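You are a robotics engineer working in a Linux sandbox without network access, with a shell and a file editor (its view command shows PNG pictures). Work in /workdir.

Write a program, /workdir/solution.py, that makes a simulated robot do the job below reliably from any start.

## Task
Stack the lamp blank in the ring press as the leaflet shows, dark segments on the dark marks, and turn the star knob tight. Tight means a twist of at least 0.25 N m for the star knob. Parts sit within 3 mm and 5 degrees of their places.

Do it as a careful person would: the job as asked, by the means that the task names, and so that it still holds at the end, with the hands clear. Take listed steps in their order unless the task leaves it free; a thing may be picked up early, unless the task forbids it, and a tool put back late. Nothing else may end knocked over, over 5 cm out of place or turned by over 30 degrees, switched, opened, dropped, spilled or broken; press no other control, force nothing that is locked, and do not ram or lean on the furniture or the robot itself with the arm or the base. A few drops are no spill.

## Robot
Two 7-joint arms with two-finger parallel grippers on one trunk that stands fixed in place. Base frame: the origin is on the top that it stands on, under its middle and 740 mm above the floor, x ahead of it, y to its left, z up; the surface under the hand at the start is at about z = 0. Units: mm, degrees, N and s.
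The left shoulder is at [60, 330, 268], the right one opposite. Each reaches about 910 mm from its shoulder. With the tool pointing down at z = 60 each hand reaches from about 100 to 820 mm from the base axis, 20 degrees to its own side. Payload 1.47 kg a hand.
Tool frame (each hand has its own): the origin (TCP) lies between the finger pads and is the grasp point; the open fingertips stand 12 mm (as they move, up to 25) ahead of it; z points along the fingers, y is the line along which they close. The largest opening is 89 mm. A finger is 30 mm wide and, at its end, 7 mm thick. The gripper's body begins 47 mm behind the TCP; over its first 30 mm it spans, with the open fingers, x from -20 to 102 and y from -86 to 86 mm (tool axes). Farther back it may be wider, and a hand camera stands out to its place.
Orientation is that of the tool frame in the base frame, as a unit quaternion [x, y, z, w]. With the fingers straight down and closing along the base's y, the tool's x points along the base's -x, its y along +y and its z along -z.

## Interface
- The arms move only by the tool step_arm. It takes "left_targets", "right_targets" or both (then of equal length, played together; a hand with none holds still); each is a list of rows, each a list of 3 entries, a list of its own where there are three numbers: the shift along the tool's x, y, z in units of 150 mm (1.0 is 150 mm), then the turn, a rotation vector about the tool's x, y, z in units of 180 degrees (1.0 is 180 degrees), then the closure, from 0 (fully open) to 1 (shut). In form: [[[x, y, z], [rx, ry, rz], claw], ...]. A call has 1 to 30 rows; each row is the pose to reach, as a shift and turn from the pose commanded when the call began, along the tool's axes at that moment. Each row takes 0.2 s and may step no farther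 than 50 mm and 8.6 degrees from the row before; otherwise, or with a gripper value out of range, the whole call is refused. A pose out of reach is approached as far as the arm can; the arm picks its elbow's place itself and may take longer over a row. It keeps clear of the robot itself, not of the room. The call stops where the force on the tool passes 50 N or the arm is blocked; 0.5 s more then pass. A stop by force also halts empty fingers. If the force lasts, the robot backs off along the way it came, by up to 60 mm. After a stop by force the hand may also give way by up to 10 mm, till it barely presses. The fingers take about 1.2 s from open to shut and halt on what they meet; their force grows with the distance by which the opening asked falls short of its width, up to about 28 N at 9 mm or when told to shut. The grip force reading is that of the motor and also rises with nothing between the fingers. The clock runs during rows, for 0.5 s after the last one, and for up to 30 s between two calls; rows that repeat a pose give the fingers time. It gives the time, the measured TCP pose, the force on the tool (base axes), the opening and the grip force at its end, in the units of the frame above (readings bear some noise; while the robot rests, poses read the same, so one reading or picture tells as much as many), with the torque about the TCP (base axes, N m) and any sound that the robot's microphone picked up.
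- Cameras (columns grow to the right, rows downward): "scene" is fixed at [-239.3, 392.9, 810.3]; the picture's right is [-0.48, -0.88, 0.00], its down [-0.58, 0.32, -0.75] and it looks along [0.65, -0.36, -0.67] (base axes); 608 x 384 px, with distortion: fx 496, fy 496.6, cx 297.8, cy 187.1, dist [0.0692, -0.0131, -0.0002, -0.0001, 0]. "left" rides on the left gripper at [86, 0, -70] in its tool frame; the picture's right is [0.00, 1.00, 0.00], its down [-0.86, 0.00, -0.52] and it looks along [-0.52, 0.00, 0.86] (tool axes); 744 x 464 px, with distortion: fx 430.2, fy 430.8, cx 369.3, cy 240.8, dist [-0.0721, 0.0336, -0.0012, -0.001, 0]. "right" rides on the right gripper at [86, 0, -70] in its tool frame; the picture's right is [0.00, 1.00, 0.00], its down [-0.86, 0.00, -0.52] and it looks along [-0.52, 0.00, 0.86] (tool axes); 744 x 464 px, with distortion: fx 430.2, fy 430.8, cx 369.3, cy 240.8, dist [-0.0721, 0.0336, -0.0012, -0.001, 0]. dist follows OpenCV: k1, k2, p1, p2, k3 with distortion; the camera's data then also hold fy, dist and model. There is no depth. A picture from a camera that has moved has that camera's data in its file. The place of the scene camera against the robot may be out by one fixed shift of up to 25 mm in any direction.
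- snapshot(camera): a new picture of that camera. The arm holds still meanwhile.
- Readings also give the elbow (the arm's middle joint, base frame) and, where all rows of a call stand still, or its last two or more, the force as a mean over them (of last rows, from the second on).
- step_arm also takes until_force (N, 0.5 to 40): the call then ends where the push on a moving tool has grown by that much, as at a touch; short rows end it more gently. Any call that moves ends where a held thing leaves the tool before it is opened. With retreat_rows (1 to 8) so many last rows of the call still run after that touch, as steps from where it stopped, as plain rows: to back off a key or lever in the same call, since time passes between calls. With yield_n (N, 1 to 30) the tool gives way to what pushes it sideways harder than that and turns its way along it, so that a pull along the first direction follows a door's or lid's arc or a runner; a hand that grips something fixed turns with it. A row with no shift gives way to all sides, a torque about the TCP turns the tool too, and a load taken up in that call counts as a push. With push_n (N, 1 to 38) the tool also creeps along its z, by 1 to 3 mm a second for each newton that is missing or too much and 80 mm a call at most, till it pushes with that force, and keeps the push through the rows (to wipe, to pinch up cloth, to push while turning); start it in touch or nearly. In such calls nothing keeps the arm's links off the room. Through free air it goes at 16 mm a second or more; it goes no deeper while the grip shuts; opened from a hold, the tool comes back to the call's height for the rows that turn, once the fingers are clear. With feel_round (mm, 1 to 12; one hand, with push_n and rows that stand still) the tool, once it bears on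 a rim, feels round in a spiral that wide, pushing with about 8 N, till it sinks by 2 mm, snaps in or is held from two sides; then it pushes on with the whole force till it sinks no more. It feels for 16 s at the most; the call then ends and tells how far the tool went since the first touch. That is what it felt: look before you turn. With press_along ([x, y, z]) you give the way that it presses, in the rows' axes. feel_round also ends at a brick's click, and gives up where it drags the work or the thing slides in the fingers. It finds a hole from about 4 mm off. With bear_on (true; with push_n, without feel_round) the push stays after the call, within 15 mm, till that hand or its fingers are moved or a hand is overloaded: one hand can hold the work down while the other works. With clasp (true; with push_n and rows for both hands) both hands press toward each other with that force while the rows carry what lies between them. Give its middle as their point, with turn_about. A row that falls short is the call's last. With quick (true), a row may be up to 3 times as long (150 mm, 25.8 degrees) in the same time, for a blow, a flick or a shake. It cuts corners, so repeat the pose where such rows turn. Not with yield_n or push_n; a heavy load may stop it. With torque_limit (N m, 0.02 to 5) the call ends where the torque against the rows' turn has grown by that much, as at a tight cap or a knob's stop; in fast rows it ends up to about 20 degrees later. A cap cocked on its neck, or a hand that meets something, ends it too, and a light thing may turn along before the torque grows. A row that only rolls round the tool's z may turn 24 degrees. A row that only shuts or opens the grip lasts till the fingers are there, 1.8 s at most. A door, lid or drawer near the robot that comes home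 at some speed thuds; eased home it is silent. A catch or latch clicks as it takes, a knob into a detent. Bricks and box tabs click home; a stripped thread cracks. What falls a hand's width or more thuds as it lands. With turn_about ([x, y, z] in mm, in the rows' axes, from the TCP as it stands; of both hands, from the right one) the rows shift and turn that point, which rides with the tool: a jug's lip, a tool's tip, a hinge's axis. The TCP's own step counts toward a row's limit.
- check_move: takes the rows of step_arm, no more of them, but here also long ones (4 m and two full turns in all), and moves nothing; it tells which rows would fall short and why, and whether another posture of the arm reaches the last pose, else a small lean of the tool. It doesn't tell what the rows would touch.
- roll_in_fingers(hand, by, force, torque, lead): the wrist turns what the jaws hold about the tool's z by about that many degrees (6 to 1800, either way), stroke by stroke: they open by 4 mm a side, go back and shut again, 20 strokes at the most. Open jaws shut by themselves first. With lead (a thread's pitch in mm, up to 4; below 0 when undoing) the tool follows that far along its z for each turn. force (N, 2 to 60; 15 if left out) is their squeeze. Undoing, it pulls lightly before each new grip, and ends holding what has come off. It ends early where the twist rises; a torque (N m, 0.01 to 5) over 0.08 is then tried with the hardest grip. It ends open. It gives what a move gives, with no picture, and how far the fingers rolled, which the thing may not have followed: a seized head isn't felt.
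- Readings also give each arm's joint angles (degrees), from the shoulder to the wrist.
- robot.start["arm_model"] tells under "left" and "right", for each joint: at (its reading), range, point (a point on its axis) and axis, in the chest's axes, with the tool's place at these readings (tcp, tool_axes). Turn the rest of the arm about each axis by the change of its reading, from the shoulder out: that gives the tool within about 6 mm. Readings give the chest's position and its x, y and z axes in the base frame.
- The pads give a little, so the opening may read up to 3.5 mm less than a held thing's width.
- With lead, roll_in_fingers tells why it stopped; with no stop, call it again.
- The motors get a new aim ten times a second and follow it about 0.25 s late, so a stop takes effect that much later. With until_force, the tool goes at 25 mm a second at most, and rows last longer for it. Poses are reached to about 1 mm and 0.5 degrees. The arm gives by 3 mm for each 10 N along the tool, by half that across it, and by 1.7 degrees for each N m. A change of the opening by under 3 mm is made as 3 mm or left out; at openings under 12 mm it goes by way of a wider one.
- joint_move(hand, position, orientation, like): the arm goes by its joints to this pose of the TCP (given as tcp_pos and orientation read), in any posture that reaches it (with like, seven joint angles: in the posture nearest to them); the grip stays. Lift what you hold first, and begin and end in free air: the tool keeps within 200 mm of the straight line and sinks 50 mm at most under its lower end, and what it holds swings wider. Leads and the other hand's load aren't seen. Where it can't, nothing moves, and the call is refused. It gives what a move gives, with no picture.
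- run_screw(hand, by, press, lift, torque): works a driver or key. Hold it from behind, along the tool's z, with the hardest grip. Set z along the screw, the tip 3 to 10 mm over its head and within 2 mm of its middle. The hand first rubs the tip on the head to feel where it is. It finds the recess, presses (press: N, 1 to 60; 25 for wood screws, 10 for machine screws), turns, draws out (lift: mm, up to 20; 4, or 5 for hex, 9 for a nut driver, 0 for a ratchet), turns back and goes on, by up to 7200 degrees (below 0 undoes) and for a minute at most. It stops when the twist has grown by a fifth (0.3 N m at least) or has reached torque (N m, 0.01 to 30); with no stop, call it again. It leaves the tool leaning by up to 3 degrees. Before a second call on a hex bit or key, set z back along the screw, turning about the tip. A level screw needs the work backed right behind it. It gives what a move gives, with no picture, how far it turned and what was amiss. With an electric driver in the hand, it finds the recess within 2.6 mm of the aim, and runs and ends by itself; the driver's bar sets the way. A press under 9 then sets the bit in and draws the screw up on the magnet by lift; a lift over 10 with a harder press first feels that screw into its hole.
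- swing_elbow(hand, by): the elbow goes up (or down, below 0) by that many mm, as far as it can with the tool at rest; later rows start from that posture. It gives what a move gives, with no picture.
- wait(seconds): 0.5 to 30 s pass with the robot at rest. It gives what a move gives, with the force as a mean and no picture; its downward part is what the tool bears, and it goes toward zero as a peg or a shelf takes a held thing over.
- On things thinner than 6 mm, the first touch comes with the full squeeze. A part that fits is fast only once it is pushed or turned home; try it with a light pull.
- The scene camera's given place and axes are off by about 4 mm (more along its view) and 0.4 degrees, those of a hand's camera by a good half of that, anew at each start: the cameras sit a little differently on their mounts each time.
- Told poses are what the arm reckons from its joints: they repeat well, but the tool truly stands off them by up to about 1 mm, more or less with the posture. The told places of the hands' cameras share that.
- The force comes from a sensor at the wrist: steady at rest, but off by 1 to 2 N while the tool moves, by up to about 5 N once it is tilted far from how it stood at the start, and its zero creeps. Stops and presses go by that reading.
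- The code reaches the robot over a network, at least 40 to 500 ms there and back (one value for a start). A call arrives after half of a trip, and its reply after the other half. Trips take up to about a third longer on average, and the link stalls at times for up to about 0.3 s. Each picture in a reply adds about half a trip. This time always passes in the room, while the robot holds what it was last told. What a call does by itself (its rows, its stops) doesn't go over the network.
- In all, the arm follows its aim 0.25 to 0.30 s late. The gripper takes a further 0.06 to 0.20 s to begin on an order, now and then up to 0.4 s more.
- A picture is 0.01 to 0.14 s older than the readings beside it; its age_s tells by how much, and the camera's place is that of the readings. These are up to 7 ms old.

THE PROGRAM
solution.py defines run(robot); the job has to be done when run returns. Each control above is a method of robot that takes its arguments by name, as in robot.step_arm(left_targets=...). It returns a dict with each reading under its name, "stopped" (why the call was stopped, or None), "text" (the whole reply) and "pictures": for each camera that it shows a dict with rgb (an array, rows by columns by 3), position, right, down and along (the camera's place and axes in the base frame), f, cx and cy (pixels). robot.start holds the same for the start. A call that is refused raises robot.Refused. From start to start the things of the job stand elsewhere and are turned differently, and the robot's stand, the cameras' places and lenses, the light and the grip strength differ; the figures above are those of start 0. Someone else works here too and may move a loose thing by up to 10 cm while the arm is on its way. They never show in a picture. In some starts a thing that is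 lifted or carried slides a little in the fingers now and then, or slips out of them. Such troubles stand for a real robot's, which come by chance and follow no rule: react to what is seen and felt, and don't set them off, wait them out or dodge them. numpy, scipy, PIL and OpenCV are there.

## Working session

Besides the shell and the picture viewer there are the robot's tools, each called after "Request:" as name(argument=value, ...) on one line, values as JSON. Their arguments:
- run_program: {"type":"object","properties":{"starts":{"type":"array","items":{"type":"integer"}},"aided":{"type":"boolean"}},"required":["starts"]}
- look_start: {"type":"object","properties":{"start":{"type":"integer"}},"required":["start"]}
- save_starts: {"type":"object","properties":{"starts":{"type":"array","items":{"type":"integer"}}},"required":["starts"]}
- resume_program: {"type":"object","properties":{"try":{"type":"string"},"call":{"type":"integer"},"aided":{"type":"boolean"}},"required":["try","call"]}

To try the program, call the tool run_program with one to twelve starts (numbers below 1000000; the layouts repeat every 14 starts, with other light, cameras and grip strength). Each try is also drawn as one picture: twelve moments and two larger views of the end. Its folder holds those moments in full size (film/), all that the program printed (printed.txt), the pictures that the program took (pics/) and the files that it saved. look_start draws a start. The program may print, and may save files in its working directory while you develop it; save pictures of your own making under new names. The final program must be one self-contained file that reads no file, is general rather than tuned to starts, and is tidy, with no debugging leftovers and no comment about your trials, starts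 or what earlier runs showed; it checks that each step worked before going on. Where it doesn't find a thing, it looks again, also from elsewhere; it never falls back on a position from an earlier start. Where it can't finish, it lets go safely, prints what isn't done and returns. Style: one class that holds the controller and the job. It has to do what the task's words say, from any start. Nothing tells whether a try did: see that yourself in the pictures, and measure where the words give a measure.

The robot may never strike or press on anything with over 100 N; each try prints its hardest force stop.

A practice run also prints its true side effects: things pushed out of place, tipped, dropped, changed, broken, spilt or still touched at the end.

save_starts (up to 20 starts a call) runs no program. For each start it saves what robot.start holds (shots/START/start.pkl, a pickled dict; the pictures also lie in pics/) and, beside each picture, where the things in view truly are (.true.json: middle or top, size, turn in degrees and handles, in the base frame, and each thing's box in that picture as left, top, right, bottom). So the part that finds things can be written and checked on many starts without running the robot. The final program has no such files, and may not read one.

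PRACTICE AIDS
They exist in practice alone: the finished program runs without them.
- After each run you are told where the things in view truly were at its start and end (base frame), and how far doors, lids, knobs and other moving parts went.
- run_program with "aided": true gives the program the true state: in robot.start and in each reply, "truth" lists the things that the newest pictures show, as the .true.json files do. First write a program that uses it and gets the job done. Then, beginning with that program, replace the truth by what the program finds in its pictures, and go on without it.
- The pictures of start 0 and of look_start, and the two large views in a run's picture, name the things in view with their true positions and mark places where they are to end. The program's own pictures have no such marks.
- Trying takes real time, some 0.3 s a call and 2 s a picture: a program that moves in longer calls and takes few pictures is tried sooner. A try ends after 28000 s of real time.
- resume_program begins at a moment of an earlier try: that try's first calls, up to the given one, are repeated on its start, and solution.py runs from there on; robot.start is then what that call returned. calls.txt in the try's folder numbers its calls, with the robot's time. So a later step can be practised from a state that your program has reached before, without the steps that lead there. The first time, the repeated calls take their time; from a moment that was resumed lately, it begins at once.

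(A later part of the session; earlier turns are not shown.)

```bash
cd /workdir && cat src/d_find.py
```

```text
# ---------------------------------------------------------------- finding things

def paper_image(view):
    """Rises from the table, the floor and the walls to the leaflet's paper; its print is mostly closed over."""
    bright, warm = tones(cv2.blur(view.rgb, (3, 3)))
    paper = np.log(bright + 0.1) + 3 * np.minimum(warm, 0.12 - warm)
    return cv2.GaussianBlur(cv2.morphologyEx(paper, cv2.MORPH_CLOSE, np.ones((9, 9), np.uint8)), (0, 0), 3)


def card_edges(panels, spacing):
    """The outlines of the leaflet's face and, for two panels, of its foot, less the fold between them."""
    edges = []
    for panel in card_solids(np.eye(4))[:panels]:
        rows = edges_of(oblong(*panel.half[:2]), 0, spacing, (0, 0.3, 0.9))
        edges.append(carry_edges(panel.frame, rows[(rows[:, 4] < 0.5) | (panels == 1)]))
    return np.vstack(edges)


def find_card(views, masks):
    """The leaflet's pose, standing on its foot or pitched like a tent; None if it isn't seen."""
    images = [paper_image(view) for view in views]
    masks = [cv2.erode(mask, np.ones((15, 15), np.uint8)) for mask in masks]
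    step, rim, half, origin, slopes, guesses = 8.0, 46, 776.0, flat_pose(250, 0), {}, []
    for pitch, panels in ((0.0, 1), (258.0, 2)):
        rest, edges = pose(axes=turn(1, pitch)), card_edges(panels, 30)
        rest = raised(rest, 7 - carry(rest, edges[:, :3])[:, 2].min())
        points = carry(rest, edges[:, :3])
        inward = np.where(np.abs(edges[:, 4:5]) > 0.5, (1, 0, 0), (0, 1, 0)) * np.sign(points.mean(0) - points)
        for z in set(points[:, 2].round()):
            grid, total, count = level_grid(origin, half + rim * step, step, z), 0, 0
            for view, image, mask in zip(views, images, masks):
                pixels = project(view, grid)
                slope, seen = np.array(np.gradient(sample(image, pixels))[::-1]), sample(mask, pixels).astype(np.float32)
                total, count = total + seen * slope / (np.hypot(*slope) + 0.05), count + seen
            slopes[z] = total / (count + 0.5)
        size, scores = round(2 * half / step) + 1, []
        for yaw in range(0, 360, 3):
            total = np.zeros((size, size), np.float32)
            for (x, y, z), (dx, dy, _) in zip(points @ turn(2, yaw).T, (inward @ turn(2, yaw).T).astype(np.float32)):
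                row, column = round(y / step) + rim, round(x / step) + rim
                slope = slopes[z.round()][:, row:row + size, column:column + size]
                total += dx * slope[0] + dy * slope[1]
            _, score, _, (column, row) = cv2.minMaxLoc(total / len(points))
            scores.append((score, origin @ flat_pose(column * step - half, row * step - half, yaw) @ rest))
        guesses += sorted(scores, key=lambda item: -item[0])[:3]
    fits = [(score, *refit_card(views, masks, guess, (12, 9, 6, 4, 3, 2, 2))) for score, guess in guesses]
    _, frame, share, count = max(fits, key=lambda fit: fit[0] * fit[2] * fit[3] / (fit[3] + 40))
    return frame if share > 0.5 and count > 50 else None


def refit_card(views, masks, frame, reaches):
    """Moves the leaflet onto its edges; only where it stands on its foot is it taken to lie flat."""
    if tilt_of(frame) < 3:
        return fit_edges(views, masks, card_edges(1, 8), frame, ON_TABLE, reaches)
    return fit_edges(views, masks, card_edges(2, 8), frame, (8, 8, 8, 1, 2, 4), reaches)


def find_table(views, masks, press):
    """For each of the press's four sides, how far off the table ends and whether a wall may stand there."""
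    images, step, sides = [tones(view.rgb)[1] for view in views], 3.0, []
    distances = np.arange(150, 1100, step)
    for k in range(4):
        x, y = np.meshgrid(distances, np.arange(-600, 601, 6.0))
        warm, count = mosaic(views, images, masks, carry(press @ flat_pose(0, 0, 90 * k), np.stack([x, y, 0 * x], -1)))
        usable = (count[:, :-6] > 0) & (count[:, 6:] > 0) & (np.abs(warm[:, :-6]) < 0.05)
        rises = (usable & (warm[:, 6:] - warm[:, :-6] > 0.05)).sum(0)
        edges = np.flatnonzero((rises > 0.55 * usable.sum(0)) & (rises >= 10))
        if len(edges):
            index = int(np.mean(edges[edges < edges[0] + 8])) + 3
            band = np.s_[usable[:, index - 3], index + 5:index + 50]
            beyond = warm[band][count[band] > 0]
            sides.append((distances[index], len(beyond) < 400 or np.percentile(beyond, 35) > 0.15))
        else:
            sides.append((distances[np.flatnonzero(usable.sum(0) >= 20).max(initial=0) + 6], True))
    return sides


def side_solids(press, sides):
    """The walls, as thick slabs beyond the table's edges."""
    return [solid(press @ flat_pose(0, 0, 90 * k) @ pose((distance + 502, 0, 0)), (500, 3000, 3000))
            for k, (distance, wall) in enumerate(sides) if wall]


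def inside_table(press, sides, points):
    """How far inside the table's edges points lie."""
    local = carry(inverse(press), points)
    return np.min([distance - local @ turn(2, 90 * k)[:, 0] for k, (distance, _) in enumerate(sides)], 0)


def wood_image(view):
    """1 where a view shows wood, 0 where it shows the grey table."""
    bright, warm = tones(view.rgb)
    return ramp(warm + 0.08 * ramp(bright, 1.3, 1.7), 0.07, 0.15)


def stencil(view, kind, frame, step, half):
    """A part's silhouette as a view shows it on the level of its top, on a square grid round the part."""
    out, top, eye = np.zeros((2 * half + 1,) * 2, np.uint8), frame[2, 3] + KINDS[kind].height, view.frame[:3, 3]
    for outline, bottom, upper in prisms(kind):
        rims = [carry(frame, at_height(outline, z)) for z in (bottom, upper)]
        rims = [(eye + (rim - eye) * (top - eye[2]) / (rim[:, 2:] - eye[2]) - frame[:3, 3])[:, :2] for rim in rims]
        for share in np.linspace(0, 1, 5):
            corners = (rims[0] * share + rims[1] * (1 - share)) / step + half
            cv2.fillPoly(out, [np.round(corners * 16).astype(np.int32)], 1, shift=4)
    return out


def match_part(view, image, mask, kind, near, slack):
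    """The best place of a part's silhouette in a view's part image, within slack of a flat pose."""
    size = norm(prisms(kind)[0][0]).max() + 38
    step = size / 45
    centre = flat_pose(*near[:2, 3], z=near[2, 3])
    points = level_grid(centre, size + slack, step, near[2, 3] + KINDS[kind].height)
    pixels = project(view, points)
    patch = (sample(image, pixels) - 0.5) * sample(mask, pixels)
    best = (-1, near)
    for yaw in range(0, 360, 15) if 'segment' in kind else (0,):
        inside = stencil(view, kind, centre @ flat_pose(0, 0, yaw), step, 45)
        around = cv2.dilate(inside, cv2.getStructuringElement(cv2.MORPH_ELLIPSE, (9, 9))) - inside
        rim = inside - cv2.erode(inside, np.ones((7, 7), np.uint8))
        pattern = (inside / inside.sum() + rim / rim.sum()) / 2 - around / around.sum()
        _, score, _, (column, row) = cv2.minMaxLoc(cv2.matchTemplate(patch, pattern.astype(np.float32), cv2.TM_CCORR))
        if score > best[0]:
            best = (score, flat_pose(*points[row + 45, column + 45, :2], yaw, near[2, 3]))
    return best


def top_colour(views, masks, kind, frame):
    """The middle colour of a part's top, or None where no view shows it."""
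    outline, _, top = prisms(kind)[0 if kind == 'shoulder disc' else -1]
    points = carry(frame, np.vstack([at_height(outline * share, top) for share in (0.55, 0.7, 0.8)]))
    colours = np.vstack([sample(view.rgb, project(view, points))[sample(mask, project(view, points)) > 0]
                         for view, mask in zip(views, masks)])
    return np.median(colours, 0) if len(colours) >= len(points) / 2 else None


def colour_fits(kind, colour):
    if colour is None:
        return False
    red, green, blue = colour
    found = (colour.mean(), (red - green) / (red + green + 0.08), (green - blue) / (green + blue + 0.08))
    return all(low <= value <= high for value, (low, high) in zip(found, KINDS[kind].colour))


def footprint(view, z, step):
    """A grid on the level z over what a view shows, as far as that is near enough to be of use."""
    height, width = view.clear.shape
    rim = on_level(view, [(x, y) for x in (0, width / 2, width) for y in (0, height)], z)[:, :2]
    rim = np.clip(rim, view.frame[:2, 3] - 750, view.frame[:2, 3] + 750)
    return level_grid(flat_pose(*(rim.min(0) + rim.max(0)) / 2), np.ptp(rim, axis=0).max() / 2, step, z)


def ring_mean(image, inner, outer, step):
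    line = np.arange(-int(outer / step), int(outer / step) + 1) * step
    radius = np.hypot(*np.meshgrid(line, line))
    ring = ((radius >= inner) & (radius <= outer)).astype(np.float32)
    return cv2.filter2D(image, -1, ring / ring.sum())


def spot_guesses(view, mask, kind, z=0.0):
    """Places of the washer by its dark hole, or of the knob by the orange dot on black."""
    step, points = 2.0, footprint(view, z + KINDS[kind].height, 2.0)
    pixels = project(view, points)
    bright, warm = tones(sample(view.rgb, pixels))
    seen = ring_mean(sample(mask, pixels).astype(np.float32), 0, 12, step) > 0.9
    if kind == 'washer':
        face = ring_mean(bright, 8, 14, step)
        uneven = np.sqrt(np.abs(ring_mean(bright ** 2, 8, 14, step) - face ** 2))
        score = (face - ring_mean(bright, 0, 3, step) - 2 * uneven) / (face + 0.1) * (ring_mean(warm, 8, 14, step) < 0.16)
    else:
        score = 1.5 * (ring_mean(warm, 0, 5, step) - ring_mean(warm, 10, 17, step)) * (ring_mean(bright, 10, 17, step) < 0.7)
    score = (score * seen).astype(np.float32)
    peaks = np.argwhere((score > 0.17) & (score == cv2.dilate(score, np.ones((15, 15), np.uint8))))
    peaks = sorted(peaks, key=lambda peak: -score[tuple(peak)])[:4]
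    return [[(kind, flat_pose(*points[tuple(peak)][:2], yaw, z)) for yaw in ((0,) if kind == 'washer' else (0, 15, 30, 45))]
            for peak in peaks]


def blob_guesses(view, image, mask, kinds):
    """For each patch of wood in a view, the kinds whose colour and silhouette it has, with their places."""
    patches = cv2.morphologyEx((image > 0.5).astype(np.uint8) * mask, cv2.MORPH_OPEN, np.ones((5, 5), np.uint8))
    guesses = []
    for outline in cv2.findContours(patches, cv2.RETR_EXTERNAL, cv2.CHAIN_APPROX_SIMPLE)[0]:
        rim = on_level(view, outline[:, 0], 15)[:, :2].astype(np.float32)
        centre, radius = cv2.minEnclosingCircle(rim)
        if cv2.contourArea(rim) < 600 or radius > 220:
            continue
        matches = []
        for kind in kinds:
            size = norm(prisms(kind)[0][0]).max()
            if radius > 0.7 * size:
                score, frame = match_part(view, image, mask, kind, flat_pose(*centre), abs(radius - size) + 12)
                if score > 0.45 and colour_fits(kind, top_colour([view], [mask], kind, frame)):
                    matches.append((score, kind, frame))
        guesses.append([(kind, frame) for score, kind, frame in matches if score > max(matches)[0] - 0.15])
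    return guesses


def confirm(views, masks, guesses):
    """The best of some guesses at one thing once they are fitted to all views, or None if none holds."""
    fits = []
    for kind, frame in guesses:
        near = min(norm(view.frame[:3, 3] - frame[:3, 3]) for view in views) < 280
        frame, share, count = fit_edges(views, masks, part_edges(kind), frame, reaches=(11, 8) * int(near) + (5, 4, 3, 2, 2))
        if share > 0.5 and count > 25 and colour_fits(kind, top_colour(views, masks, kind, frame)):
            fits.append(Record(kind=kind, frame=frame, share=share, count=count))
    return max(fits, key=lambda fit: fit.share, default=None)


def find_parts(views, masks):
    """All parts that lie flat on the table in the unmasked regions of the views."""
    parts, masks = [], [mask.copy() for mask in masks]
    for view, mask in zip(views, masks):
        image, known = wood_image(view), -1
        while known < len(parts):
            known = len(parts)
            for guesses in (blob_guesses(view, image, mask, WOODEN) + spot_guesses(view, mask, 'washer')
                            + spot_guesses(view, mask, 'star knob')):
                part = confirm(views, masks, guesses)
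                if part and all(apart(part.frame, other.frame) > 28 for other in parts):
                    parts.append(part)
                    blank_part(views, masks, part.kind, part.frame)
    return parts


def blank_part(views, masks, kind, frame, rim=2):
    for view, mask in zip(views, masks):
        for outline, bottom, top in prisms(kind):
            blank_out(view, mask, carry(frame, np.vstack([at_height(outline, bottom), at_height(outline, top)])), rim)


def share_shown(view, mask, kind, frame):
    """How much of a part's top lies in a view's mask."""
    outline, _, top = prisms(kind)[0 if kind == 'shoulder disc' else -1]
    points = np.vstack([at_height(outline * share, top) for share in (0.4, 0.7, 1.0)])
    return (sample(mask, project(view, carry(frame, points))) > 0).mean()


def find_again(view, mask, part):
    """A known part near the place where it was last seen, or None."""
    guesses = [(part.kind, part.frame)]
    if part.kind in WOODEN:
        guesses.append((part.kind, match_part(view, wood_image(view), mask, part.kind, part.frame, 16)[1]))
    else:
        guesses += [guess for group in spot_guesses(view, mask, part.kind) for guess in group
                    if apart(guess[1], part.frame) < 20]
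    return confirm([view], [mask], guesses)


FITS = []


def ridge_images(view):
    """For eight directions in a view, where the colour steps sharply across that direction, even in shadow."""
    logs, ridges = np.log(view.rgb + 0.05), []
    slope_x, slope_y = cv2.Sobel(logs, -1, 1, 0) / 8, cv2.Sobel(logs, -1, 0, 1) / 8
    across, down = np.meshgrid(np.arange(-6, 7), np.arange(-6, 7))
    for x, y in circle(1, 16)[:8]:
        line = np.exp(-((across * x + down * y) / 0.7) ** 2 - ((across * y - down * x) / 4) ** 2)
        step = norm(cv2.filter2D(float(x) * slope_x + float(y) * slope_y, -1, line / line.sum()))
        ridges.append(ramp(step / (cv2.GaussianBlur(step, (0, 0), 2.5) + 0.006), 0.7, 1.35))
    return np.array(ridges)


def ridge_scores(view, ridges, edges, frames):
    """For each of some poses of a shape, how much of its edges lies on ridges that run the same way."""
    pixels = project(view, np.einsum('fij,nj->fni', frames[:, :3, :3], edges[:, :3]) + frames[:, None, :3, 3])
    middle = frames[len(frames) // 2]
    along = project(view, carry(middle, edges[:, :3] + edges[:, 3:6])) - project(view, carry(middle, edges[:, :3]))
    direction = np.round(np.arctan2(-along[:, 0], along[:, 1]) / (np.pi / 8)).astype(int) % 8
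    return sum(sample(ridges[k], pixels[:, direction == k]).sum(1) for k in set(direction)) / len(edges)


def fit_hold(view, kind, in_tool):
    """A held part's pose in tool axes, or None; between the pads it can only have slid and swivelled."""
    outline, _, top = prisms(kind)[-1]
    edges = [edges_of(outline, top, 2.5)]
    if 'segment' not in kind:
        edges += [edges_of(circle(7, 16), top, 3)] if kind == 'star knob' else [
            edges_of(circle(HOLE_RADIUS, 16), z, 3) for z in (0, top)]
    centre = carry(in_tool, (0, 0, top / 2))
    sight = centre - CAMERA_PLACE
    pivot = pose(centre, turn(1, np.degrees(np.arctan2(sight[0], sight[2]))))
    edges, ridges = carry_edges(inverse(pivot) @ in_tool, np.vstack(edges)), ridge_images(view)
    changes = np.stack(np.meshgrid(np.arange(-12, 12.1, 0.4), np.arange(-8, 18.1, 1), np.arange(-24, 24.1, 3)), -1).reshape(-1, 3)
    frames = np.tile(np.eye(4), (len(changes), 1, 1))
    frames[:, :3, :3], frames[:, 0, 3], frames[:, 2, 3] = turn(1, changes[:, 2]), changes[:, 0], changes[:, 1]
    frames = view.tool @ pivot @ frames
    wide = [cv2.dilate(ridge, np.ones((3, 3), np.uint8)) for ridge in ridges]
    scores = ridge_scores(view, wide, edges, frames) - 0.03 * norm(changes / (3, 6, 8))
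    fits = []
    for spread in [HELD_FAST] + [HELD_LOOSELY] * 5:
        index = np.argmin(norm(changes)) if spread is HELD_FAST else np.argmax(scores)
        frame = fit_edges([view], [np.ones_like(view.clear)], edges, frames[index], spread, (4, 3, 2, 2), faint=True)[0]
        change = inverse(view.tool @ pivot) @ frame
        doubt = 0.03 * norm([change[0, 3] / 3, change[2, 3] / 6, tilt_of(change) / 8]) + 0.05 * (spread is HELD_LOOSELY)
        fits.append((ridge_scores(view, ridges, edges, frame[None])[0] - doubt, pivot @ change @ inverse(pivot) @ in_tool))
        if spread is HELD_LOOSELY:
            scores[norm((changes - changes[index]) / (1, 2.5, 7)) < 1] = -1
    FITS[:] = fits
    score, frame = max(fits, key=lambda fit: fit[0])
    return frame if score > 0.3 else None


def table_mask(view, mask, press, sides):
    """Limits a mask to the table."""
    height, width = mask.shape
    columns, rows = np.meshgrid(np.arange(2, width, 4), np.arange(2, height, 4))
    points = on_level(view, np.stack([columns, rows], -1), 0)
    inside = (inside_table(press, sides, points) > 12) & (norm(points - view.frame[:3, 3]) < 1000)
    return mask * cv2.resize(inside.reshape(rows.shape).astype(np.uint8), (width, height), interpolation=cv2.INTER_NEAREST)
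```

```bash
cd /workdir && cat src/e_plan.py
```

```text
# ---------------------------------------------------------------- keeping clear

JOINT_WEIGHT = np.array([1.0, 1.2, 0.8, 0.8, 0.45, 0.5, 0.25])
TABLE = solid(pose((0, 0, -500)), (3000, 3000, 500))
CEILING = solid(pose((0, 0, 1350)), (3000, 3000, 500))


def hand_balls(opening):
    """Balls that cover a gripper and its camera, as rows of centre (tool axes) and radius."""
    side = np.array([(0, 24, -126, 42), (3, 27, -75, 42), (0, opening / 2 + 28, -52, 26), (0, opening / 2 + 10, -20, 23),
                     (0, opening / 2 + 5, fingertip(opening) - 12, 20)])
    return np.vstack([side, side * (1, -1, 1, 1), [(-32, 0, -100, 42), (89, 0, -83, 27), (56, 0, -110, 29)]])


def load_balls(bodies):
    """Balls that cover held solids, which are given in tool axes."""
    rows = []
    for body in bodies:
        half = body.half + (body.radius, body.radius, 0)
        counts = np.ceil(half / 22).astype(int)
        cells = (np.indices(counts).reshape(3, -1).T * 2 + 1 - counts) * half / counts
        cells = cells[gap_to(solid(np.eye(4), body.half, body.radius), cells) < 2]
        rows.append(np.c_[carry(body.frame, cells), np.full(len(cells), 0.8 * norm(half / counts))])
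    return np.vstack(rows + [np.zeros((0, 4))])


def hand_points(opening):
    """Points that cover the surface of a gripper and its camera, in tool axes."""
    points = []
    for low, high in finger_boxes(opening) + BODY_BOXES:
        lines = [np.linspace(a, b, int((b - a) / 9) + 2) for a, b in zip(low, high)]
        grid = np.stack(np.meshgrid(*lines), -1).reshape(-1, 3)
        points.append(grid[((grid == low) | (grid == high)).any(1)])
    return np.vstack(points)


def all_balls(hand, joints, carried):
    """Centres and radii of the balls of an arm and of those that it carries."""
    origins, axes = link_frames(hand, joints)
    centres = origins[..., None, 6, :] + np.einsum('...ij,nj->...ni', axes[..., 6, :, :], carried[:, :3])
    return np.concatenate([arm_balls(hand, joints), centres], -2), np.r_[ARM_BALLS[:, 4], carried[:, 3]]


def make_gauge(hand, keep_off, carried, other=None):
    """A function that tells, for sets of joint angles, by how much each ball is farther than need be from each
    obstacle. keep_off lists (solid, distance); other holds the balls of the other arm."""
    links = np.r_[BALL_LINK, np.full(len(carried), 6)]
    moving = np.arange(len(links)) > 3
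    one, two = np.nonzero((links[:, None] < 2) & (links > 3) | (links[:, None] == 3) & (links == 6))

    def gauge(joints):
        centres, radii = all_balls(hand, np.atleast_2d(joints), carried)
        slack = [norm(centres[:, one] - centres[:, two]) - radii[one] - radii[two] - 8]
        centres, radii = centres[:, moving], radii[moving]
        slack += [gap_to(body, centres) - radii - distance for body, distance in keep_off]
        if other is not None:
            slack.append((norm(centres[:, :, None] - other[0]) - other[1]).min(2) - radii - 30)
        return np.concatenate(slack, 1)
    return gauge


def joint_distance(one, other):
    return norm((np.asarray(one) - other) * JOINT_WEIGHT)


def strain(joints):
    """A cost for joints near their stops and for an arm near full stretch."""
    room = np.minimum(joints - JOINT_RANGE[:, 0], JOINT_RANGE[:, 1] - joints)
    return (np.maximum(32 - room, 0) ** 2).sum(-1) / 12 + np.maximum(50 - joints[..., 3], 0) ** 2 / 10


def find_path(gauge, start, goals, random, rounds=500):
    """Joint angles that lead by straight steps from start to one of the goals, or None.

    What is too near an obstacle at either end may stay that near, but come no nearer.
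    """
    floor = np.minimum(0, np.minimum(gauge(start)[0], gauge(goals).min(0)) - 1.5)

    def free_part(a, b):
        line = np.linspace(a, b, int(joint_distance(a, b) / 1.5) + 2)[1:]
        blocked = np.flatnonzero((gauge(line) < floor).any(1))
        return line if len(blocked) == 0 else line[:max(blocked[0] - 1, 0)], len(blocked) == 0

    def grow(tree, target):
        near = tree[int(np.argmin(joint_distance([path[-1] for path in tree], target)))]
        line, whole = free_part(near[-1], target)
        if len(line):
            tree.append(near + [line[-1]])
        return len(line) > 0, whole

    for goal in goals:
        if free_part(start, goal)[1]:
            return [start, goal]
    trees = [[[start]], [[goal] for goal in goals]]
    for k in range(rounds):
        between = start + (goals[random.integers(len(goals))] - start) * random.random()
        target = between + random.normal(size=7) * min(8 + 0.25 * k, 70) / JOINT_WEIGHT ** 0.5
        one, other = trees[k % 2], trees[1 - k % 2]
        if grow(one, np.clip(target, JOINT_RANGE[:, 0] + 12, JOINT_RANGE[:, 1] - 12))[0] and grow(other, one[-1][-1])[1]:
            path = trees[0][-1] + trees[1][-1][-2::-1]
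            break
    else:
        return None
    for _ in range(40):
        if len(path) > 2:
            i, j = sorted(random.choice(len(path) - 1, 2, replace=False))
            a, b = (path[n] + (path[n + 1] - path[n]) * random.random() for n in (i, j))
            if free_part(a, b)[1]:
                path = path[:i + 1] + [a, b] + path[j + 1:]
    short = [0]
    while short[-1] < len(path) - 1:
        short.append(next(j for j in range(len(path) - 1, short[-1], -1)
                          if j == short[-1] + 1 or free_part(path[short[-1]], path[j])[1]))
    return [path[n] for n in short]


def hand_gap(tools, points, bodies):
    """The least distance of tool points from solids, on the straight way through some tool poses."""
    cloud = [carry(tools[0], points)]
    for start, end in zip(tools, tools[1:]):
        count = int(norm(end[:3, 3] - start[:3, 3]) / 14) + 1
        cloud += list(np.linspace(carry(start, points), carry(end, points), count + 1)[1:])
    cloud = np.vstack(cloud)
    middle = (cloud.min(0) + cloud.max(0)) / 2
    extent = norm(cloud - middle).max()
    return min([gap_to(body, cloud).min() for body in bodies if gap_to(body, middle) < extent + 20], default=20.0)


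# ---------------------------------------------------------------- grips

def make_grip(kind, centre, across, width, lean, depth):
    """A grip that closes along the direction across, with the pads' lowest corner that deep under the part's top.
    Its tool pose is in the part's frame; the middle of what the pads cover lies at centre."""
    axes = tool_axes(across - 90, lean)
    x, back = np.meshgrid(np.linspace(-15, 15, 31), np.arange(41.0))
    pad = np.c_[x.ravel(), 0 * x.ravel(), fingertip(width) - back.ravel()] @ axes.T
    lowest = pad[:, 2].min()
    covered = pad[pad[:, 2] < lowest + depth]
    middle = (covered.min(0) + covered.max(0)) / 2
    return Record(tool=pose((*(centre - middle[:2]), KINDS[kind].height - depth - lowest), axes), width=width, lean=lean)


def fitting_grips(kind):
    """The grips with which a part can be put in the press; the hand leans so that it passes the rod."""
    size, middle = KINDS[kind], np.zeros(2)
    if 'segment' in kind:
        return [make_grip(kind, middle, across, size.width, lean, 15.5) for across in (0, 180) for lean in (36, 45)]
    if kind == 'star knob':
        return [make_grip(kind, middle, 30, size.width, 0, 16)]
    return [make_grip(kind, middle, 0, size.width, lean, min(size.height - 1.8, 17)) for lean in (41, 50)]


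def fetching_grips(kind):
    """All grips that can move a part about the table."""
    size = KINDS[kind]
    holds = [(np.zeros(2), 30 if kind == 'star knob' else 0, size.width)]
    if 'segment' in kind:
        holds = [(np.array(centre), across + half_turn, width) for half_turn in (0, 180) for centre, across, width in
                 (((0, 0), 0, 30), ((4, 4.6), 67.5, 57.4), ((4, -4.6), 112.5, 57.4), ((13, 0), 90, 62))]
    depth = min(size.height - 1.8, 17 if kind == 'shoulder disc' else 21)
    return [make_grip(kind, *hold, lean, depth) for hold in holds for lean in (-25, 0, 20, 38, 48, 56, 63)]


def symmetries(kind, step=20):
    """Turns about the upright that leave a part looking the same."""
    return (0,) if 'segment' in kind else range(0, 360, 60) if kind == 'star knob' else range(0, 360, step)
```

```bash
cd /workdir && cat src/f_job.py
```

```text
# ---------------------------------------------------------------- the job

HOVER = 62.0
TRAVEL_COST = 0.4


class LampBlankJob:
    """Looks round, plans each move against what it has seen, and builds the stack part by part."""

    def __init__(self, robot):
        self.robot, self.state = robot, robot.start
        self.random = np.random.default_rng(1)
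        self.closure = {hand: 0.0 for hand in HANDS}
        self.mounts = {hand: np.zeros(6) for hand in HANDS}
        self.grey = {hand: np.float32(1) for hand in HANDS}
        self.press = self.sides = self.card = self.held = None
        self.loose, self.stack = [], []
        self.unseen, self.last_loss = np.zeros((0, 3)), None

    # ------------------------------------------------------------ readings

    def tool(self, hand):
        return pose(self.state[hand + '_tcp_pos'], Rotation.from_quat(self.state[hand + '_orientation']).as_matrix())

    def joints(self, hand):
        return np.array(self.state[hand + '_joint angles'], float)

    def opening(self, hand):
        return float(self.state[hand + '_opening'])

    def force(self, hand):
        return np.array(self.state[hand + '_wrist_force'], float)

    # ------------------------------------------------------------ moving

    def rows_to(self, hand, goals, step):
        """Rows that lead in straight lines through some tool poses."""
        rows, last = [], np.zeros(6)
        for goal in goals:
            move = inverse(self.tool(hand)) @ goal
            end = np.r_[move[:3, 3], Rotation.from_matrix(move[:3, :3]).as_rotvec(degrees=True)]
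            count = int(max(norm((end - last)[:3]) / step, norm((end - last)[3:]) / 8)) + 1
            rows += [[list(row[:3] / 150), list(row[3:] / 180), self.closure[hand]]
                     for row in np.linspace(last, end, count + 1)[1:]]
            last = end
        return rows

    def slide(self, hand, *goals, step=25.0, **stops):
        """Moves the tool straight through some poses; tells whether it got there without a stop."""
        self.state = self.robot.step_arm(**{hand + '_targets': self.rows_to(hand, goals, step)[:30]}, **stops)
        return not self.state['stopped'] and norm(self.tool(hand)[:3, 3] - goals[-1][:3, 3]) < 4

    def set_jaws(self, hand, opening):
        self.closure[hand] = float(np.clip(1 - opening / FULL_OPENING, 0, 1))
        self.state = self.robot.step_arm(**{hand + '_targets': [[[0, 0, 0], [0, 0, 0], self.closure[hand]]]})

    def swing(self, hand, joints):
        """One move by the joints; tells whether the arm came to stand as planned."""
        goal = tool_pose(hand, joints)
        try:
            self.state = self.robot.joint_move(hand=hand, position=list(goal[:3, 3]), like=list(joints),
                                               orientation=list(Rotation.from_matrix(goal[:3, :3]).as_quat()))
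        except self.robot.Refused:
            return False
        astray = norm(arm_balls(hand, self.joints(hand)) - arm_balls(hand, joints)).max()
        return not self.state['stopped'] and astray < 45 and norm(self.tool(hand)[:3, 3] - goal[:3, 3]) < 5

    def follow(self, hand, path):
        """Follows a path in pieces so short that the arm's own way between their ends is the planned one."""
        for start, end in zip(path, path[1:]):
            tcp = link_frames(hand, np.linspace(start, end, 20))[0][:, 6]
            pieces = max(np.abs((end - start) / (40, 30, 40, 40, 60, 50, 150)).max(), norm(np.diff(tcp, axis=0)).sum() / 260)
            if not all(self.swing(hand, joints) for joints in np.linspace(start, end, int(pieces) + 2)[1:]):
                return False
        return True

    def travel(self, hand, options):
        """Takes the arm round all obstacles to the best of some postures. Gives its index, or None."""
        penalty = np.zeros(len(options.cost))
        for _ in range(4):
            cost = options.cost + penalty + TRAVEL_COST * joint_distance(options.joints, self.joints(hand))
            best = np.argsort(cost)[:8]
            best = best[cost[best] < cost[best[0]] + 25]
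            self.make_way(hand, options.joints[best[:1]])
            gauge = self.gauge(hand)
            best = best[gauge(options.joints[best]).min(1) > -13] if len(best) > 1 else best
            path = find_path(gauge, self.joints(hand), options.joints[best], self.random) if len(best) else None
            if path is not None and self.follow(hand, path):
                return int(np.argmin(joint_distance(options.joints, path[-1])))
            penalty += 80 * np.exp(-(joint_distance(options.joints, options.joints[np.argmin(cost)]) / 25) ** 2)
        return None

    def make_way(self, hand, goals, room=70.0):
        """Folds the other arm away if it stands near the way to some postures."""
        other = HANDS[hand == 'left']
        ways = np.vstack([np.linspace(self.joints(hand), goal, 6) for goal in goals])
        centres, radii = all_balls(hand, ways, self.carried(hand))

        def room_left(joints):
            its_centres, its_radii = all_balls(other, joints, self.carried(other))
            return (norm(centres[:, :, None] - its_centres[11:]) - radii[:, None] - its_radii[11:]).min()

        if room_left(self.joints(other)) < room:
            rests = self.rests(other)
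            cost = rests.cost + 4 * np.maximum(room + 90 - np.array([room_left(joints) for joints in rests.joints]), 0)
            if cost.min() < 4 * (room + 90 - room_left(self.joints(other))):
                cost += TRAVEL_COST * joint_distance(rests.joints, self.joints(other))
                gauge = self.gauge(other)
                for index in np.argsort(cost)[:4]:
                    path = find_path(gauge, self.joints(other), rests.joints[index:index + 1], self.random, 250)
                    if path is not None and self.follow(other, path):
                        break

    def rests(self, hand):
        """Folded postures with the hand well above the table."""
        joints = np.array([(first, second, 0, fourth, 0, sixth, self.joints(hand)[6].clip(-120, 120))
                           for first in range(-150, 151, 15) for second, fourth, sixth in
                           ((-20, 125, 75), (-45, 150, 75), (-5, 115, 70), (-30, 110, 95))], float)
        joints[:, [1, 3, 5]] *= JOINT_SIGN[hand][[1, 3, 5]]
        slack = self.gauge(hand)(joints).min(1)
        return Record(joints=joints, cost=np.maximum(30 - slack, 0) + 1e3 * (slack < -8))

    # ------------------------------------------------------------ what there is to keep clear of

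    def card_bodies(self):
        return [] if self.card is None else card_solids(self.card)

    def stack_bodies(self):
        return [body for part in self.stack for body in part_solids(part.kind, part.frame)]

    def room_bodies(self, hand):
        """Walls and the fixed parts of the robot, each with the distance to keep from it."""
        other = HANDS[hand == 'left']
        fixed = TRUNK + PEDESTALS[other] + PEDESTALS[hand][2:] + [post(*SHOULDER[other][:2], 110, 420, 210)]
        return [(wall, 24) for wall in side_solids(self.press, self.sides)] + [(body, 18) for body in fixed] + [(CEILING, 0)]

    def table_bodies(self):
        """The table, with room for any part that lies on it, and what stands higher on it."""
        x, y = self.press[:2, 3]
        tall = [post(x, y, ROD_RADIUS, ROD_TOP)] + [post(x, y, 84, 45)] * bool(self.stack)
        tall += [body for part in self.stack[8:] for body in part_solids(part.kind, part.frame)]
        return [(TABLE, 42)] + [(body, 15) for body in tall] + [(body, 18) for body in self.card_bodies()]

    def carried(self, hand):
        load = part_solids(self.held.kind, self.held.frame) if self.held and self.held.hand == hand else []
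        return np.vstack([hand_balls(self.opening(hand)), load_balls(load)])

    def gauge(self, hand):
        other = HANDS[hand == 'left']
        return make_gauge(hand, self.room_bodies(hand) + self.table_bodies(), self.carried(hand),
                          all_balls(other, self.joints(other), self.carried(other)))

    # ------------------------------------------------------------ planning

    def approaches(self, hand, ways, opening, bodies, load=()):
        """The postures from which the hand can follow one of some ways, each a list of tool poses, with their costs."""
        carried = np.vstack([hand_balls(opening), load_balls(load)])
        room = make_gauge(hand, self.room_bodies(hand), carried)
        above, low = (make_gauge(hand, self.table_bodies(), balls) for balls in (carried, carried[:0]))
        points, found = hand_points(opening), []
        for index, tools in enumerate(ways):
            last = postures(hand, tools[-1])
            gap = hand_gap(tools, points, bodies) if len(last) else 0
            joints = postures(hand, tools[0])[::2] if gap > 2.5 else []
            if len(joints) == 0:
                continue
            chain, slack = joints, np.minimum(room(joints).min(1), above(joints).min(1) + 30)
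            usable, cost = above(joints).min(1) > -11, strain(joints) + 4 * max(9 - gap, 0)
            for tool in tools[1:]:
                following = np.vstack([postures(hand, tool), np.full(7, 1e3)])
                jumps = joint_distance(chain[:, None], following)
                chain, usable = following[jumps.argmin(1)], usable & (jumps.min(1) < 40)
                slack = np.minimum(slack, np.minimum(room(chain).min(1), low(chain).min(1) + 6))
                cost += strain(chain) / (len(tools) - 1) + 2 * np.maximum(jumps.min(1) - 18, 0)
            cost += np.maximum(30 - slack, 0) ** 2 / 12
            found += [(cost[k], index, joints[k]) for k in np.argsort(cost) if usable[k] and slack[k] > -8][:40]
        found = sorted(found, key=lambda item: item[0])[:360]
        if not found:
            return None
        cost, index, joints = map(np.array, zip(*found))
        return Record(cost=cost, index=index, joints=joints)

    def neighbours(self, but=None):
        """The solids that a hand near the table has to miss."""
        parts = [body for part in self.loose if part is not but for body in part_solids(part.kind, part.frame)]
        grown = [solid(body.frame, body.half + 5, body.radius) for body in self.card_bodies()]
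        return parts + grown + press_solids(self.press) + PEDESTALS['left'] + PEDESTALS['right'] + TRUNK[:2]

    def seats(self, kind):
        """The free places of a kind of part in the press."""
        if 'segment' not in kind:
            top = self.stack[-1].frame[2, 3] + KINDS[self.stack[-1].kind].height
            return [raised(self.press, top)]
        seats = [self.press @ flat_pose(0, 0, 90 * k + 45 * (kind == 'pale segment')) @ pose((SLOT_RADIUS, 0, PLATE_TOP))
                 for k in range(4)]
        return [seat for seat in seats if all(apart(seat, part.frame) > 20 for part in self.stack)]

    @staticmethod
    def way_in(kind, seat):
        """The poses through which a part goes to its seat. Pale segments are wedged in from outside, over the fence."""
        if kind == 'dark segment':
            return [seat @ pose(offset) for offset in ((45, 0, 80), (0, 0, 32), (0, 0, 0))]
        if kind == 'pale segment':
            return [seat @ pose(offset) for offset in ((45, 0, 80), (6, 0, 32), (6, 0, 10), (0, 0, 10), (0, 0, 0))]
        return [raised(seat, ROD_TOP + above - seat[2, 3]) for above in (40, 7)] + [seat]

    def plan_put(self, hand, kind, in_tool, width, spot=None):
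        """Options for taking a held part to a spot on the table or, with none given, to a seat in the press."""
        places = [place @ flat_pose(0, 0, yaw) for place in (self.seats(kind) if spot is None else [spot])
                  for yaw in (range(0, 360, 20) if kind == 'star knob' else symmetries(kind))]
        ways = [self.way_in(kind, place) if spot is None else [raised(place, HOVER), place] for place in places]
        bodies = self.neighbours() + ([] if spot is None else self.stack_bodies())
        if spot is None:
            bodies = [body for body in bodies if body.frame[2, 3] + body.half[2] > FENCE_TOP + 1]
        options = self.approaches(hand, [[frame @ inverse(in_tool) for frame in way] for way in ways], width + 12,
                                  bodies, part_solids(kind, in_tool))
        if options:
            options.places = places
        return options

    def plan_grip(self, hand, part, grip):
        """Options for taking a part with a grip."""
        tools = [part.frame @ flat_pose(0, 0, yaw) @ grip.tool for yaw in symmetries(part.kind)]
        for play in (18, 9):
            options = self.approaches(hand, [[raised(tool, HOVER), tool] for tool in tools], grip.width + play,
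                                      self.neighbours(part) + self.stack_bodies())
            if options:
                options.cost += 40 * (play < 18)
                return Record(**vars(options), hand=hand, part=part, grip=grip, play=play, spot=None)
        return None

    def best_plan(self, pairs):
        """The cheapest of some pairs of a pick and a put; the pick's costs then include what follows."""
        best = None
        for pick, put in pairs:
            if pick and put:
                onward = (put.cost + TRAVEL_COST * joint_distance(pick.joints[:, None], put.joints)).min(1)
                plan = Record(**{**vars(pick), 'cost': pick.cost + onward})
                plan.total = (plan.cost + TRAVEL_COST * joint_distance(plan.joints, self.joints(plan.hand))).min()
                plan.total += 1.5 * abs(plan.grip.lean - 36)
                best = plan if best is None or plan.total < best.total else best
        return best

    def plan_transfer(self, parts):
        """How to bring one of some like parts into the press: straight, or by way of a spot where it is gripped anew."""
        kind = parts[0].kind
        puts = [(hand, grip, self.plan_put(hand, kind, inverse(grip.tool), grip.width))
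                for hand in HANDS for grip in fitting_grips(kind)]
        puts = [entry for entry in puts if entry[2]]

        def straight(part):
            return self.best_plan((self.plan_grip(hand, part, grip), put) for hand, grip, put in puts)

        plans = [plan for plan in map(straight, parts) if plan]
        if plans:
            return min(plans, key=lambda plan: plan.total)
        for part in parts if puts else ():
            picks = [self.plan_grip(hand, part, grip) for hand in HANDS for grip in fetching_grips(kind)]
            picks = sorted(filter(None, picks), key=lambda pick: pick.cost.min() + abs(pick.grip.lean - 36)
                           + 50 * (pick.grip.width > KINDS[kind].width))[:5]
            for spot in self.spots(part, {hand for hand, _, _ in puts}, picks[0].hand)[:150] if picks else ():
                others, self.loose = self.loose, [other for other in self.loose if other is not part]
                onward = straight(Record(kind=kind, frame=spot))
                plan = onward and onward.cost.min() < min(put.cost.min() for _, _, put in puts) + 90 and self.best_plan(
                    (pick, self.plan_put(pick.hand, kind, inverse(pick.grip.tool), pick.grip.width, spot)) for pick in picks)
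                self.loose = others
                if plan:
                    plan.spot = spot
                    return plan
        return None

    def spots(self, part, takers, bringer):
        """Free places on the table, those first that both arms concerned reach with ease."""
        points = level_grid(flat_pose(300, 0), 600, 30, 10).reshape(-1, 3)
        size = norm(prisms(part.kind)[0][0]).max()
        bodies = self.neighbours(part) + TRUNK
        room = np.min([gap_to(body, points) for body in bodies] + [inside_table(self.press, self.sides, points) - 40], 0) - size

        def unease(hand):
            return np.maximum(np.abs(norm(points[:, :2] - SHOULDER[hand][:2]) - 470) - 90, 0)

        cost = np.min([unease(hand) for hand in takers], 0) + unease(bringer) + 2 * np.maximum(90 - room, 0)
        cost += 0.1 * norm(points - self.press[:3, 3]) + 1e4 * (room < 15)
        chosen = []
        for point in points[np.argsort(cost)[:int((cost < 1e4).sum())]]:
            if len(chosen) < 20 and all(norm(point - other) > 70 for other in chosen):
                chosen.append(point)
        return [flat_pose(*point[:2], yaw) for point in chosen
                for yaw in (range(0, 360, 45) if 'segment' in part.kind else (0,))]
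```

```bash
cd /workdir && cat src/g_work.py
```

```text
    # ------------------------------------------------------------ looking

    def look(self, hand, picture=None):
        """A new view from a hand's camera, with balanced colours and the robot masked out."""
        view = make_view(picture or self.robot.snapshot(camera=hand)['pictures'][hand], hand, self.tool(hand))
        view.frame = view.told @ twist_pose(self.mounts[hand])
        view.rgb /= self.grey[hand]
        hide_robot(view, *({one: reading(one) for one in HANDS} for reading in (self.joints, self.tool, self.opening)))
        return view

    def look_round(self):
        """Four views from each hand; only the last joint turns, since the room isn't known yet."""
        views = []
        for hand in HANDS:
            joints = self.joints(hand)
            views.append(self.look(hand))
            for roll in sorted(wrap(joints[6] + np.array([90, 180, 270])), key=lambda angle: abs(angle - joints[6])):
                self.swing(hand, np.r_[joints[:6], np.clip(roll, -155, 155)])
                views.append(self.look(hand))
            grey = table_grey(views[-4:])
            self.grey[hand] = self.grey[hand] * grey
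            for view in views[-4:]:
                view.rgb /= grey
        return views

    def survey(self):
        """Finds the press, calibrates the cameras on it, and finds the leaflet, the walls and the parts."""
        for _ in range(3):
            views = self.look_round()
            press = find_press(views)
            if press is not None:
                break
            for hand in HANDS:
                self.slide(hand, raised(self.tool(hand), 60), until_force=8)
        else:
            raise RuntimeError('the press was not found')
        masks = [mask_without(view, press_solids(press)[2:]) for view in views]
        press, self.mounts = fit_mounts(views, masks, press, self.opening('left'))
        self.press = raised(press, -press[2, 3])
        self.card = find_card(views, [mask_without(view, press_solids(self.press)) for view in views])
        masks = [mask_without(view, press_solids(self.press) + self.card_bodies(), 6) for view in views]
        self.sides = find_table(views, masks, self.press)
        self.unseen = self.open_places()
        self.take_stock(views)

    def open_places(self):
        """A grid over all of the table where a part could lie."""
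        points = level_grid(self.press, 900, 30, 10).reshape(-1, 3)
        bodies = press_solids(self.press) + self.card_bodies() + PEDESTALS['left'] + PEDESTALS['right'] + TRUNK
        room = np.min([gap_to(body, points) for body in bodies] + [inside_table(self.press, self.sides, points)], 0)
        reach = np.min([norm(points[:, :2] - SHOULDER[hand][:2]) for hand in HANDS], 0)
        return points[(room > 12) & (reach < 900)]

    def take_stock(self, views):
        """Brings the list of loose parts up to date with what some views show."""
        hidden = press_solids(self.press) + self.stack_bodies() + self.card_bodies()
        masks = [table_mask(view, mask_without(view, hidden, 3), self.press, self.sides) for view in views]
        if self.held:
            blank_part(views, masks, self.held.kind, self.tool(self.held.hand) @ self.held.frame, 12)
        probes = self.unseen[:, None] + box_corners((-22, -22, -10), (22, 22, 16))
        for view, mask in zip(views, masks):
            seen = (sample(mask, project(view, probes)) > 0).mean(1) > 0.8 if len(probes) else np.zeros(0, bool)
            probes = probes[~seen | (norm(probes[:, 0] - view.frame[:3, 3]) > 750)]
        self.unseen = probes.mean(1) - (0, 0, 3)
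        for part in sorted(self.loose, key=lambda part: norm(part.frame[:3, 3] - views[0].frame[:3, 3])):
            self.check_part(part, views[0], masks[0])
            if any(part is other for other in self.loose):
                blank_part(views, masks, part.kind, part.frame, 4)
        for part in find_parts(views, masks):
            if all(apart(part.frame, other.frame) > 28 for other in self.loose):
                part.seen_from, part.seen_in = min(norm(view.frame[:3, 3] - part.frame[:3, 3]) for view in views), views[0].told
                self.loose.append(part)

    def check_part(self, part, view, mask):
        """Corrects a loose part's place by a view, or forgets the part if the view shows that it is gone."""
        shown, distance = share_shown(view, mask, part.kind, part.frame), norm(view.frame[:3, 3] - part.frame[:3, 3])
        if shown > 0.45 and distance < 520:
            found = find_again(view, mask, part)
            if found and (distance < max(part.seen_from, 260) or apart(found.frame, part.frame) > 6):
                part.frame, part.seen_from, part.seen_in = found.frame, distance, view.told
            elif not found and shown > 0.9 and distance < 400:
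                self.forget(part)

    def forget(self, part):
        self.loose = [other for other in self.loose if other is not part]
        self.suspect(part.frame[:3, 3], 170)

    def suspect(self, place, radius):
        """Marks the table round a place as to be looked at again."""
        points = self.open_places()
        near = norm(points[:, :2] - place[:2]) < radius
        self.unseen = np.vstack([self.unseen[norm(self.unseen[:, :2] - place[:2]) >= radius], points[near]])
        self.last_loss = place

    def search(self):
        """Looks at a part of the table that hasn't been seen, first near the place where a thing went missing."""
        if len(self.unseen) == 0:
            self.unseen = self.open_places()
        centre = self.press[:3, 3] if self.last_loss is None else self.last_loss
        crowd = np.exp(-(norm(self.unseen[:, None] - self.unseen) / 110) ** 2).sum(1)
        target = self.unseen[np.argmax(np.sqrt(crowd) * np.exp(-norm(self.unseen - centre) / 220))]
        plans = [(hand, options) for hand in HANDS for options in [self.plan_view(hand, target)] if options]
        for hand, options in sorted(plans, key=lambda plan: plan[1].cost.min()):
            if self.travel(hand, options) is not None:
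                self.take_stock([self.look(hand)])
                break
        self.unseen = self.unseen[norm(self.unseen - target) > 50]

    def plan_view(self, hand, target):
        """Options for looking at a point of the table with nothing in between."""
        other, tools, start = HANDS[hand == 'left'], [], self.random.uniform(0, 30)
        bodies = TRUNK + PEDESTALS['left'] + PEDESTALS['right'] + self.card_bodies() + self.stack_bodies()
        its_centres, its_radii = all_balls(other, self.joints(other), self.carried(other))
        for yaw in np.arange(start, 360, 30):
            for lean in (5, 31, 55):
                axes = tool_axes(yaw, lean)
                eye = target - 330 * axes @ CAMERA_AXIS
                sight = np.linspace(target, eye, 14)[1:]
                if min(gap_to(body, sight).min() for body in bodies) > 8 and (norm(sight[:, None] - its_centres) > its_radii).all():
                    tools.append(pose(eye - axes @ CAMERA_PLACE, axes))
        options = self.approaches(hand, [[tool] for tool in tools], self.opening(hand), [])
        if options:
            sights = np.linspace(target, [carry(tools[k], CAMERA_PLACE) for k in options.index], 14, axis=1)[:, 1:-3]
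            gaps = norm(sights[:, :, None] - arm_balls(hand, options.joints)[:, None]) - ARM_BALLS[:, 4]
            options.cost += 4 * np.maximum(40 - gaps.min((1, 2)), 0)
        return options

    # ------------------------------------------------------------ handling parts

    def holds(self):
        return -5 < self.opening(self.held.hand) - self.held.width < 3

    def touch_down(self, hand, goal, force=4.0):
        """Lowers the tool to a little under a pose, the last of the way slowly, till it touches.
        Gives how far above the pose it stopped."""
        if self.tool(hand)[2, 3] < goal[2, 3] + 13 or self.slide(hand, raised(goal, 11), step=5, until_force=force + 4):
            self.slide(hand, raised(goal, -2.5), step=1.2, until_force=force)
        return self.tool(hand)[2, 3] - goal[2, 3]

    def pick(self, plan):
        """Takes a part as planned, after a last look at it; tells whether the hand holds it."""
        hand, part, grip = plan.hand, plan.part, plan.grip
        self.set_jaws(hand, grip.width + plan.play)
        if self.travel(hand, plan) is None:
            return False
        view = self.look(hand)
        self.take_stock([view])
        if part.seen_in is not view.told:
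            self.forget(part)
            return False
        hover = self.tool(hand)
        tool = min((part.frame @ flat_pose(0, 0, yaw) @ grip.tool for yaw in symmetries(part.kind, 2)),
                   key=lambda tool: turn_between(tool, hover))
        bodies = self.neighbours(part) + self.stack_bodies()
        if apart(tool, hover) > 18 or turn_between(tool, hover) > 14 or hand_gap(
                [raised(tool, HOVER), tool], hand_points(self.opening(hand)), bodies) < 1:
            return False
        self.slide(hand, raised(tool, 40))
        if self.slide(hand, tool, step=4, until_force=6):
            self.set_jaws(hand, 0)
            self.held = Record(hand=hand, kind=part.kind, frame=inverse(self.tool(hand)) @ part.frame, width=grip.width)
            self.held.frame[1, 3] = inverse(grip.tool)[1, 3]
            if self.holds():
                self.loose = [other for other in self.loose if other is not part]
            else:
                self.held = None
                self.set_jaws(hand, grip.width + plan.play)
        self.slide(hand, raised(self.tool(hand), tool[2, 3] + HOVER - self.tool(hand)[2, 3]), step=15)
        return self.held is not None and self.check_hold() is not None

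    def check_hold(self):
        """Looks how the held part lies in the fingers. Gives the view, or None if the part is gone."""
        hand = self.held.hand
        if not self.holds():
            self.held = None
            self.suspect(self.tool(hand)[:3, 3], 250)
            self.set_jaws(hand, 60)
            return None
        view = self.look(hand)
        frame = fit_hold(view, self.held.kind, self.held.frame)
        self.held.frame = self.held.frame if frame is None else frame
        return view

    def press_in(self, view):
        """The press as a near view shows it, which is what counts for a part seen in the same view."""
        mask = mask_without(view, press_solids(self.press)[2:])
        blank_part([view], [mask], self.held.kind, self.tool(self.held.hand) @ self.held.frame, 6)
        for part in self.stack:
            blank_part([view], [mask], part.kind, part.frame, 5)
        frame, share, count = fit_edges([view], [mask], press_edges(), self.press, ON_TABLE_NEAR, (8, 6, 4, 3, 2, 2))
        return frame if share > 0.5 and count > 25 else self.press

    def put(self, spot):
        """Takes the held part to a spot on the table or, with none given, to its seat in the press."""
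        hand, kind = self.held.hand, self.held.kind
        options = self.plan_put(hand, kind, self.held.frame, self.held.width, spot)
        index = options and self.travel(hand, options)
        if index is None:
            raise RuntimeError(f'no way was found for the {kind}')
        place = options.places[options.index[index]]
        way = self.way_in(kind, place) if spot is None else [raised(place, HOVER), raised(place, 35), place]
        back = self.tool(hand)
        if 'segment' in kind:
            self.slide(hand, way[1] @ inverse(self.held.frame))
        view = self.check_hold()
        if view is None:
            return
        shift = self.press_in(view) @ inverse(self.press) if spot is None else np.eye(4)
        tools = [shift @ frame @ inverse(self.held.frame) for frame in way[1:]]
        self.slide(hand, tools[0])
        for tool in tools[1:-1]:
            self.slide(hand, tool, step=2.5, until_force=6)
        if kind == 'star knob':
            raise RuntimeError('knob')
        height = self.touch_down(hand, tools[-1])
        if height > 4:
            raise RuntimeError('not seated')
        self.set_jaws(hand, self.held.width + 12)
        self.held = None
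        (self.stack if spot is None else self.loose).append(Record(kind=kind, frame=place, seen_from=300, seen_in=None))
        self.slide(hand, raised(self.tool(hand), tools[0][2, 3] - self.tool(hand)[2, 3]), step=12)
        self.slide(hand, back)

    # ------------------------------------------------------------ the whole job

    def next_part(self):
        kind = ORDER[len(self.stack)]
        parts = [part for part in self.loose if part.kind == kind]
        if not parts:
            return self.search()
        plan = self.plan_transfer(parts)
        if plan is None:
            raise RuntimeError(f'no grip was found for a {kind}')
        if self.pick(plan):
            self.put(plan.spot)

    def build(self):
        for _ in range(70):
            if len(self.stack) == len(ORDER):
                return
            self.next_part()
        raise RuntimeError('too many tries')

    def run(self):
        try:
            self.survey()
            self.build()
        except RuntimeError as problem:
            print(f'Not done: {problem}.')


def run(robot):
    LampBlankJob(robot).run()
```

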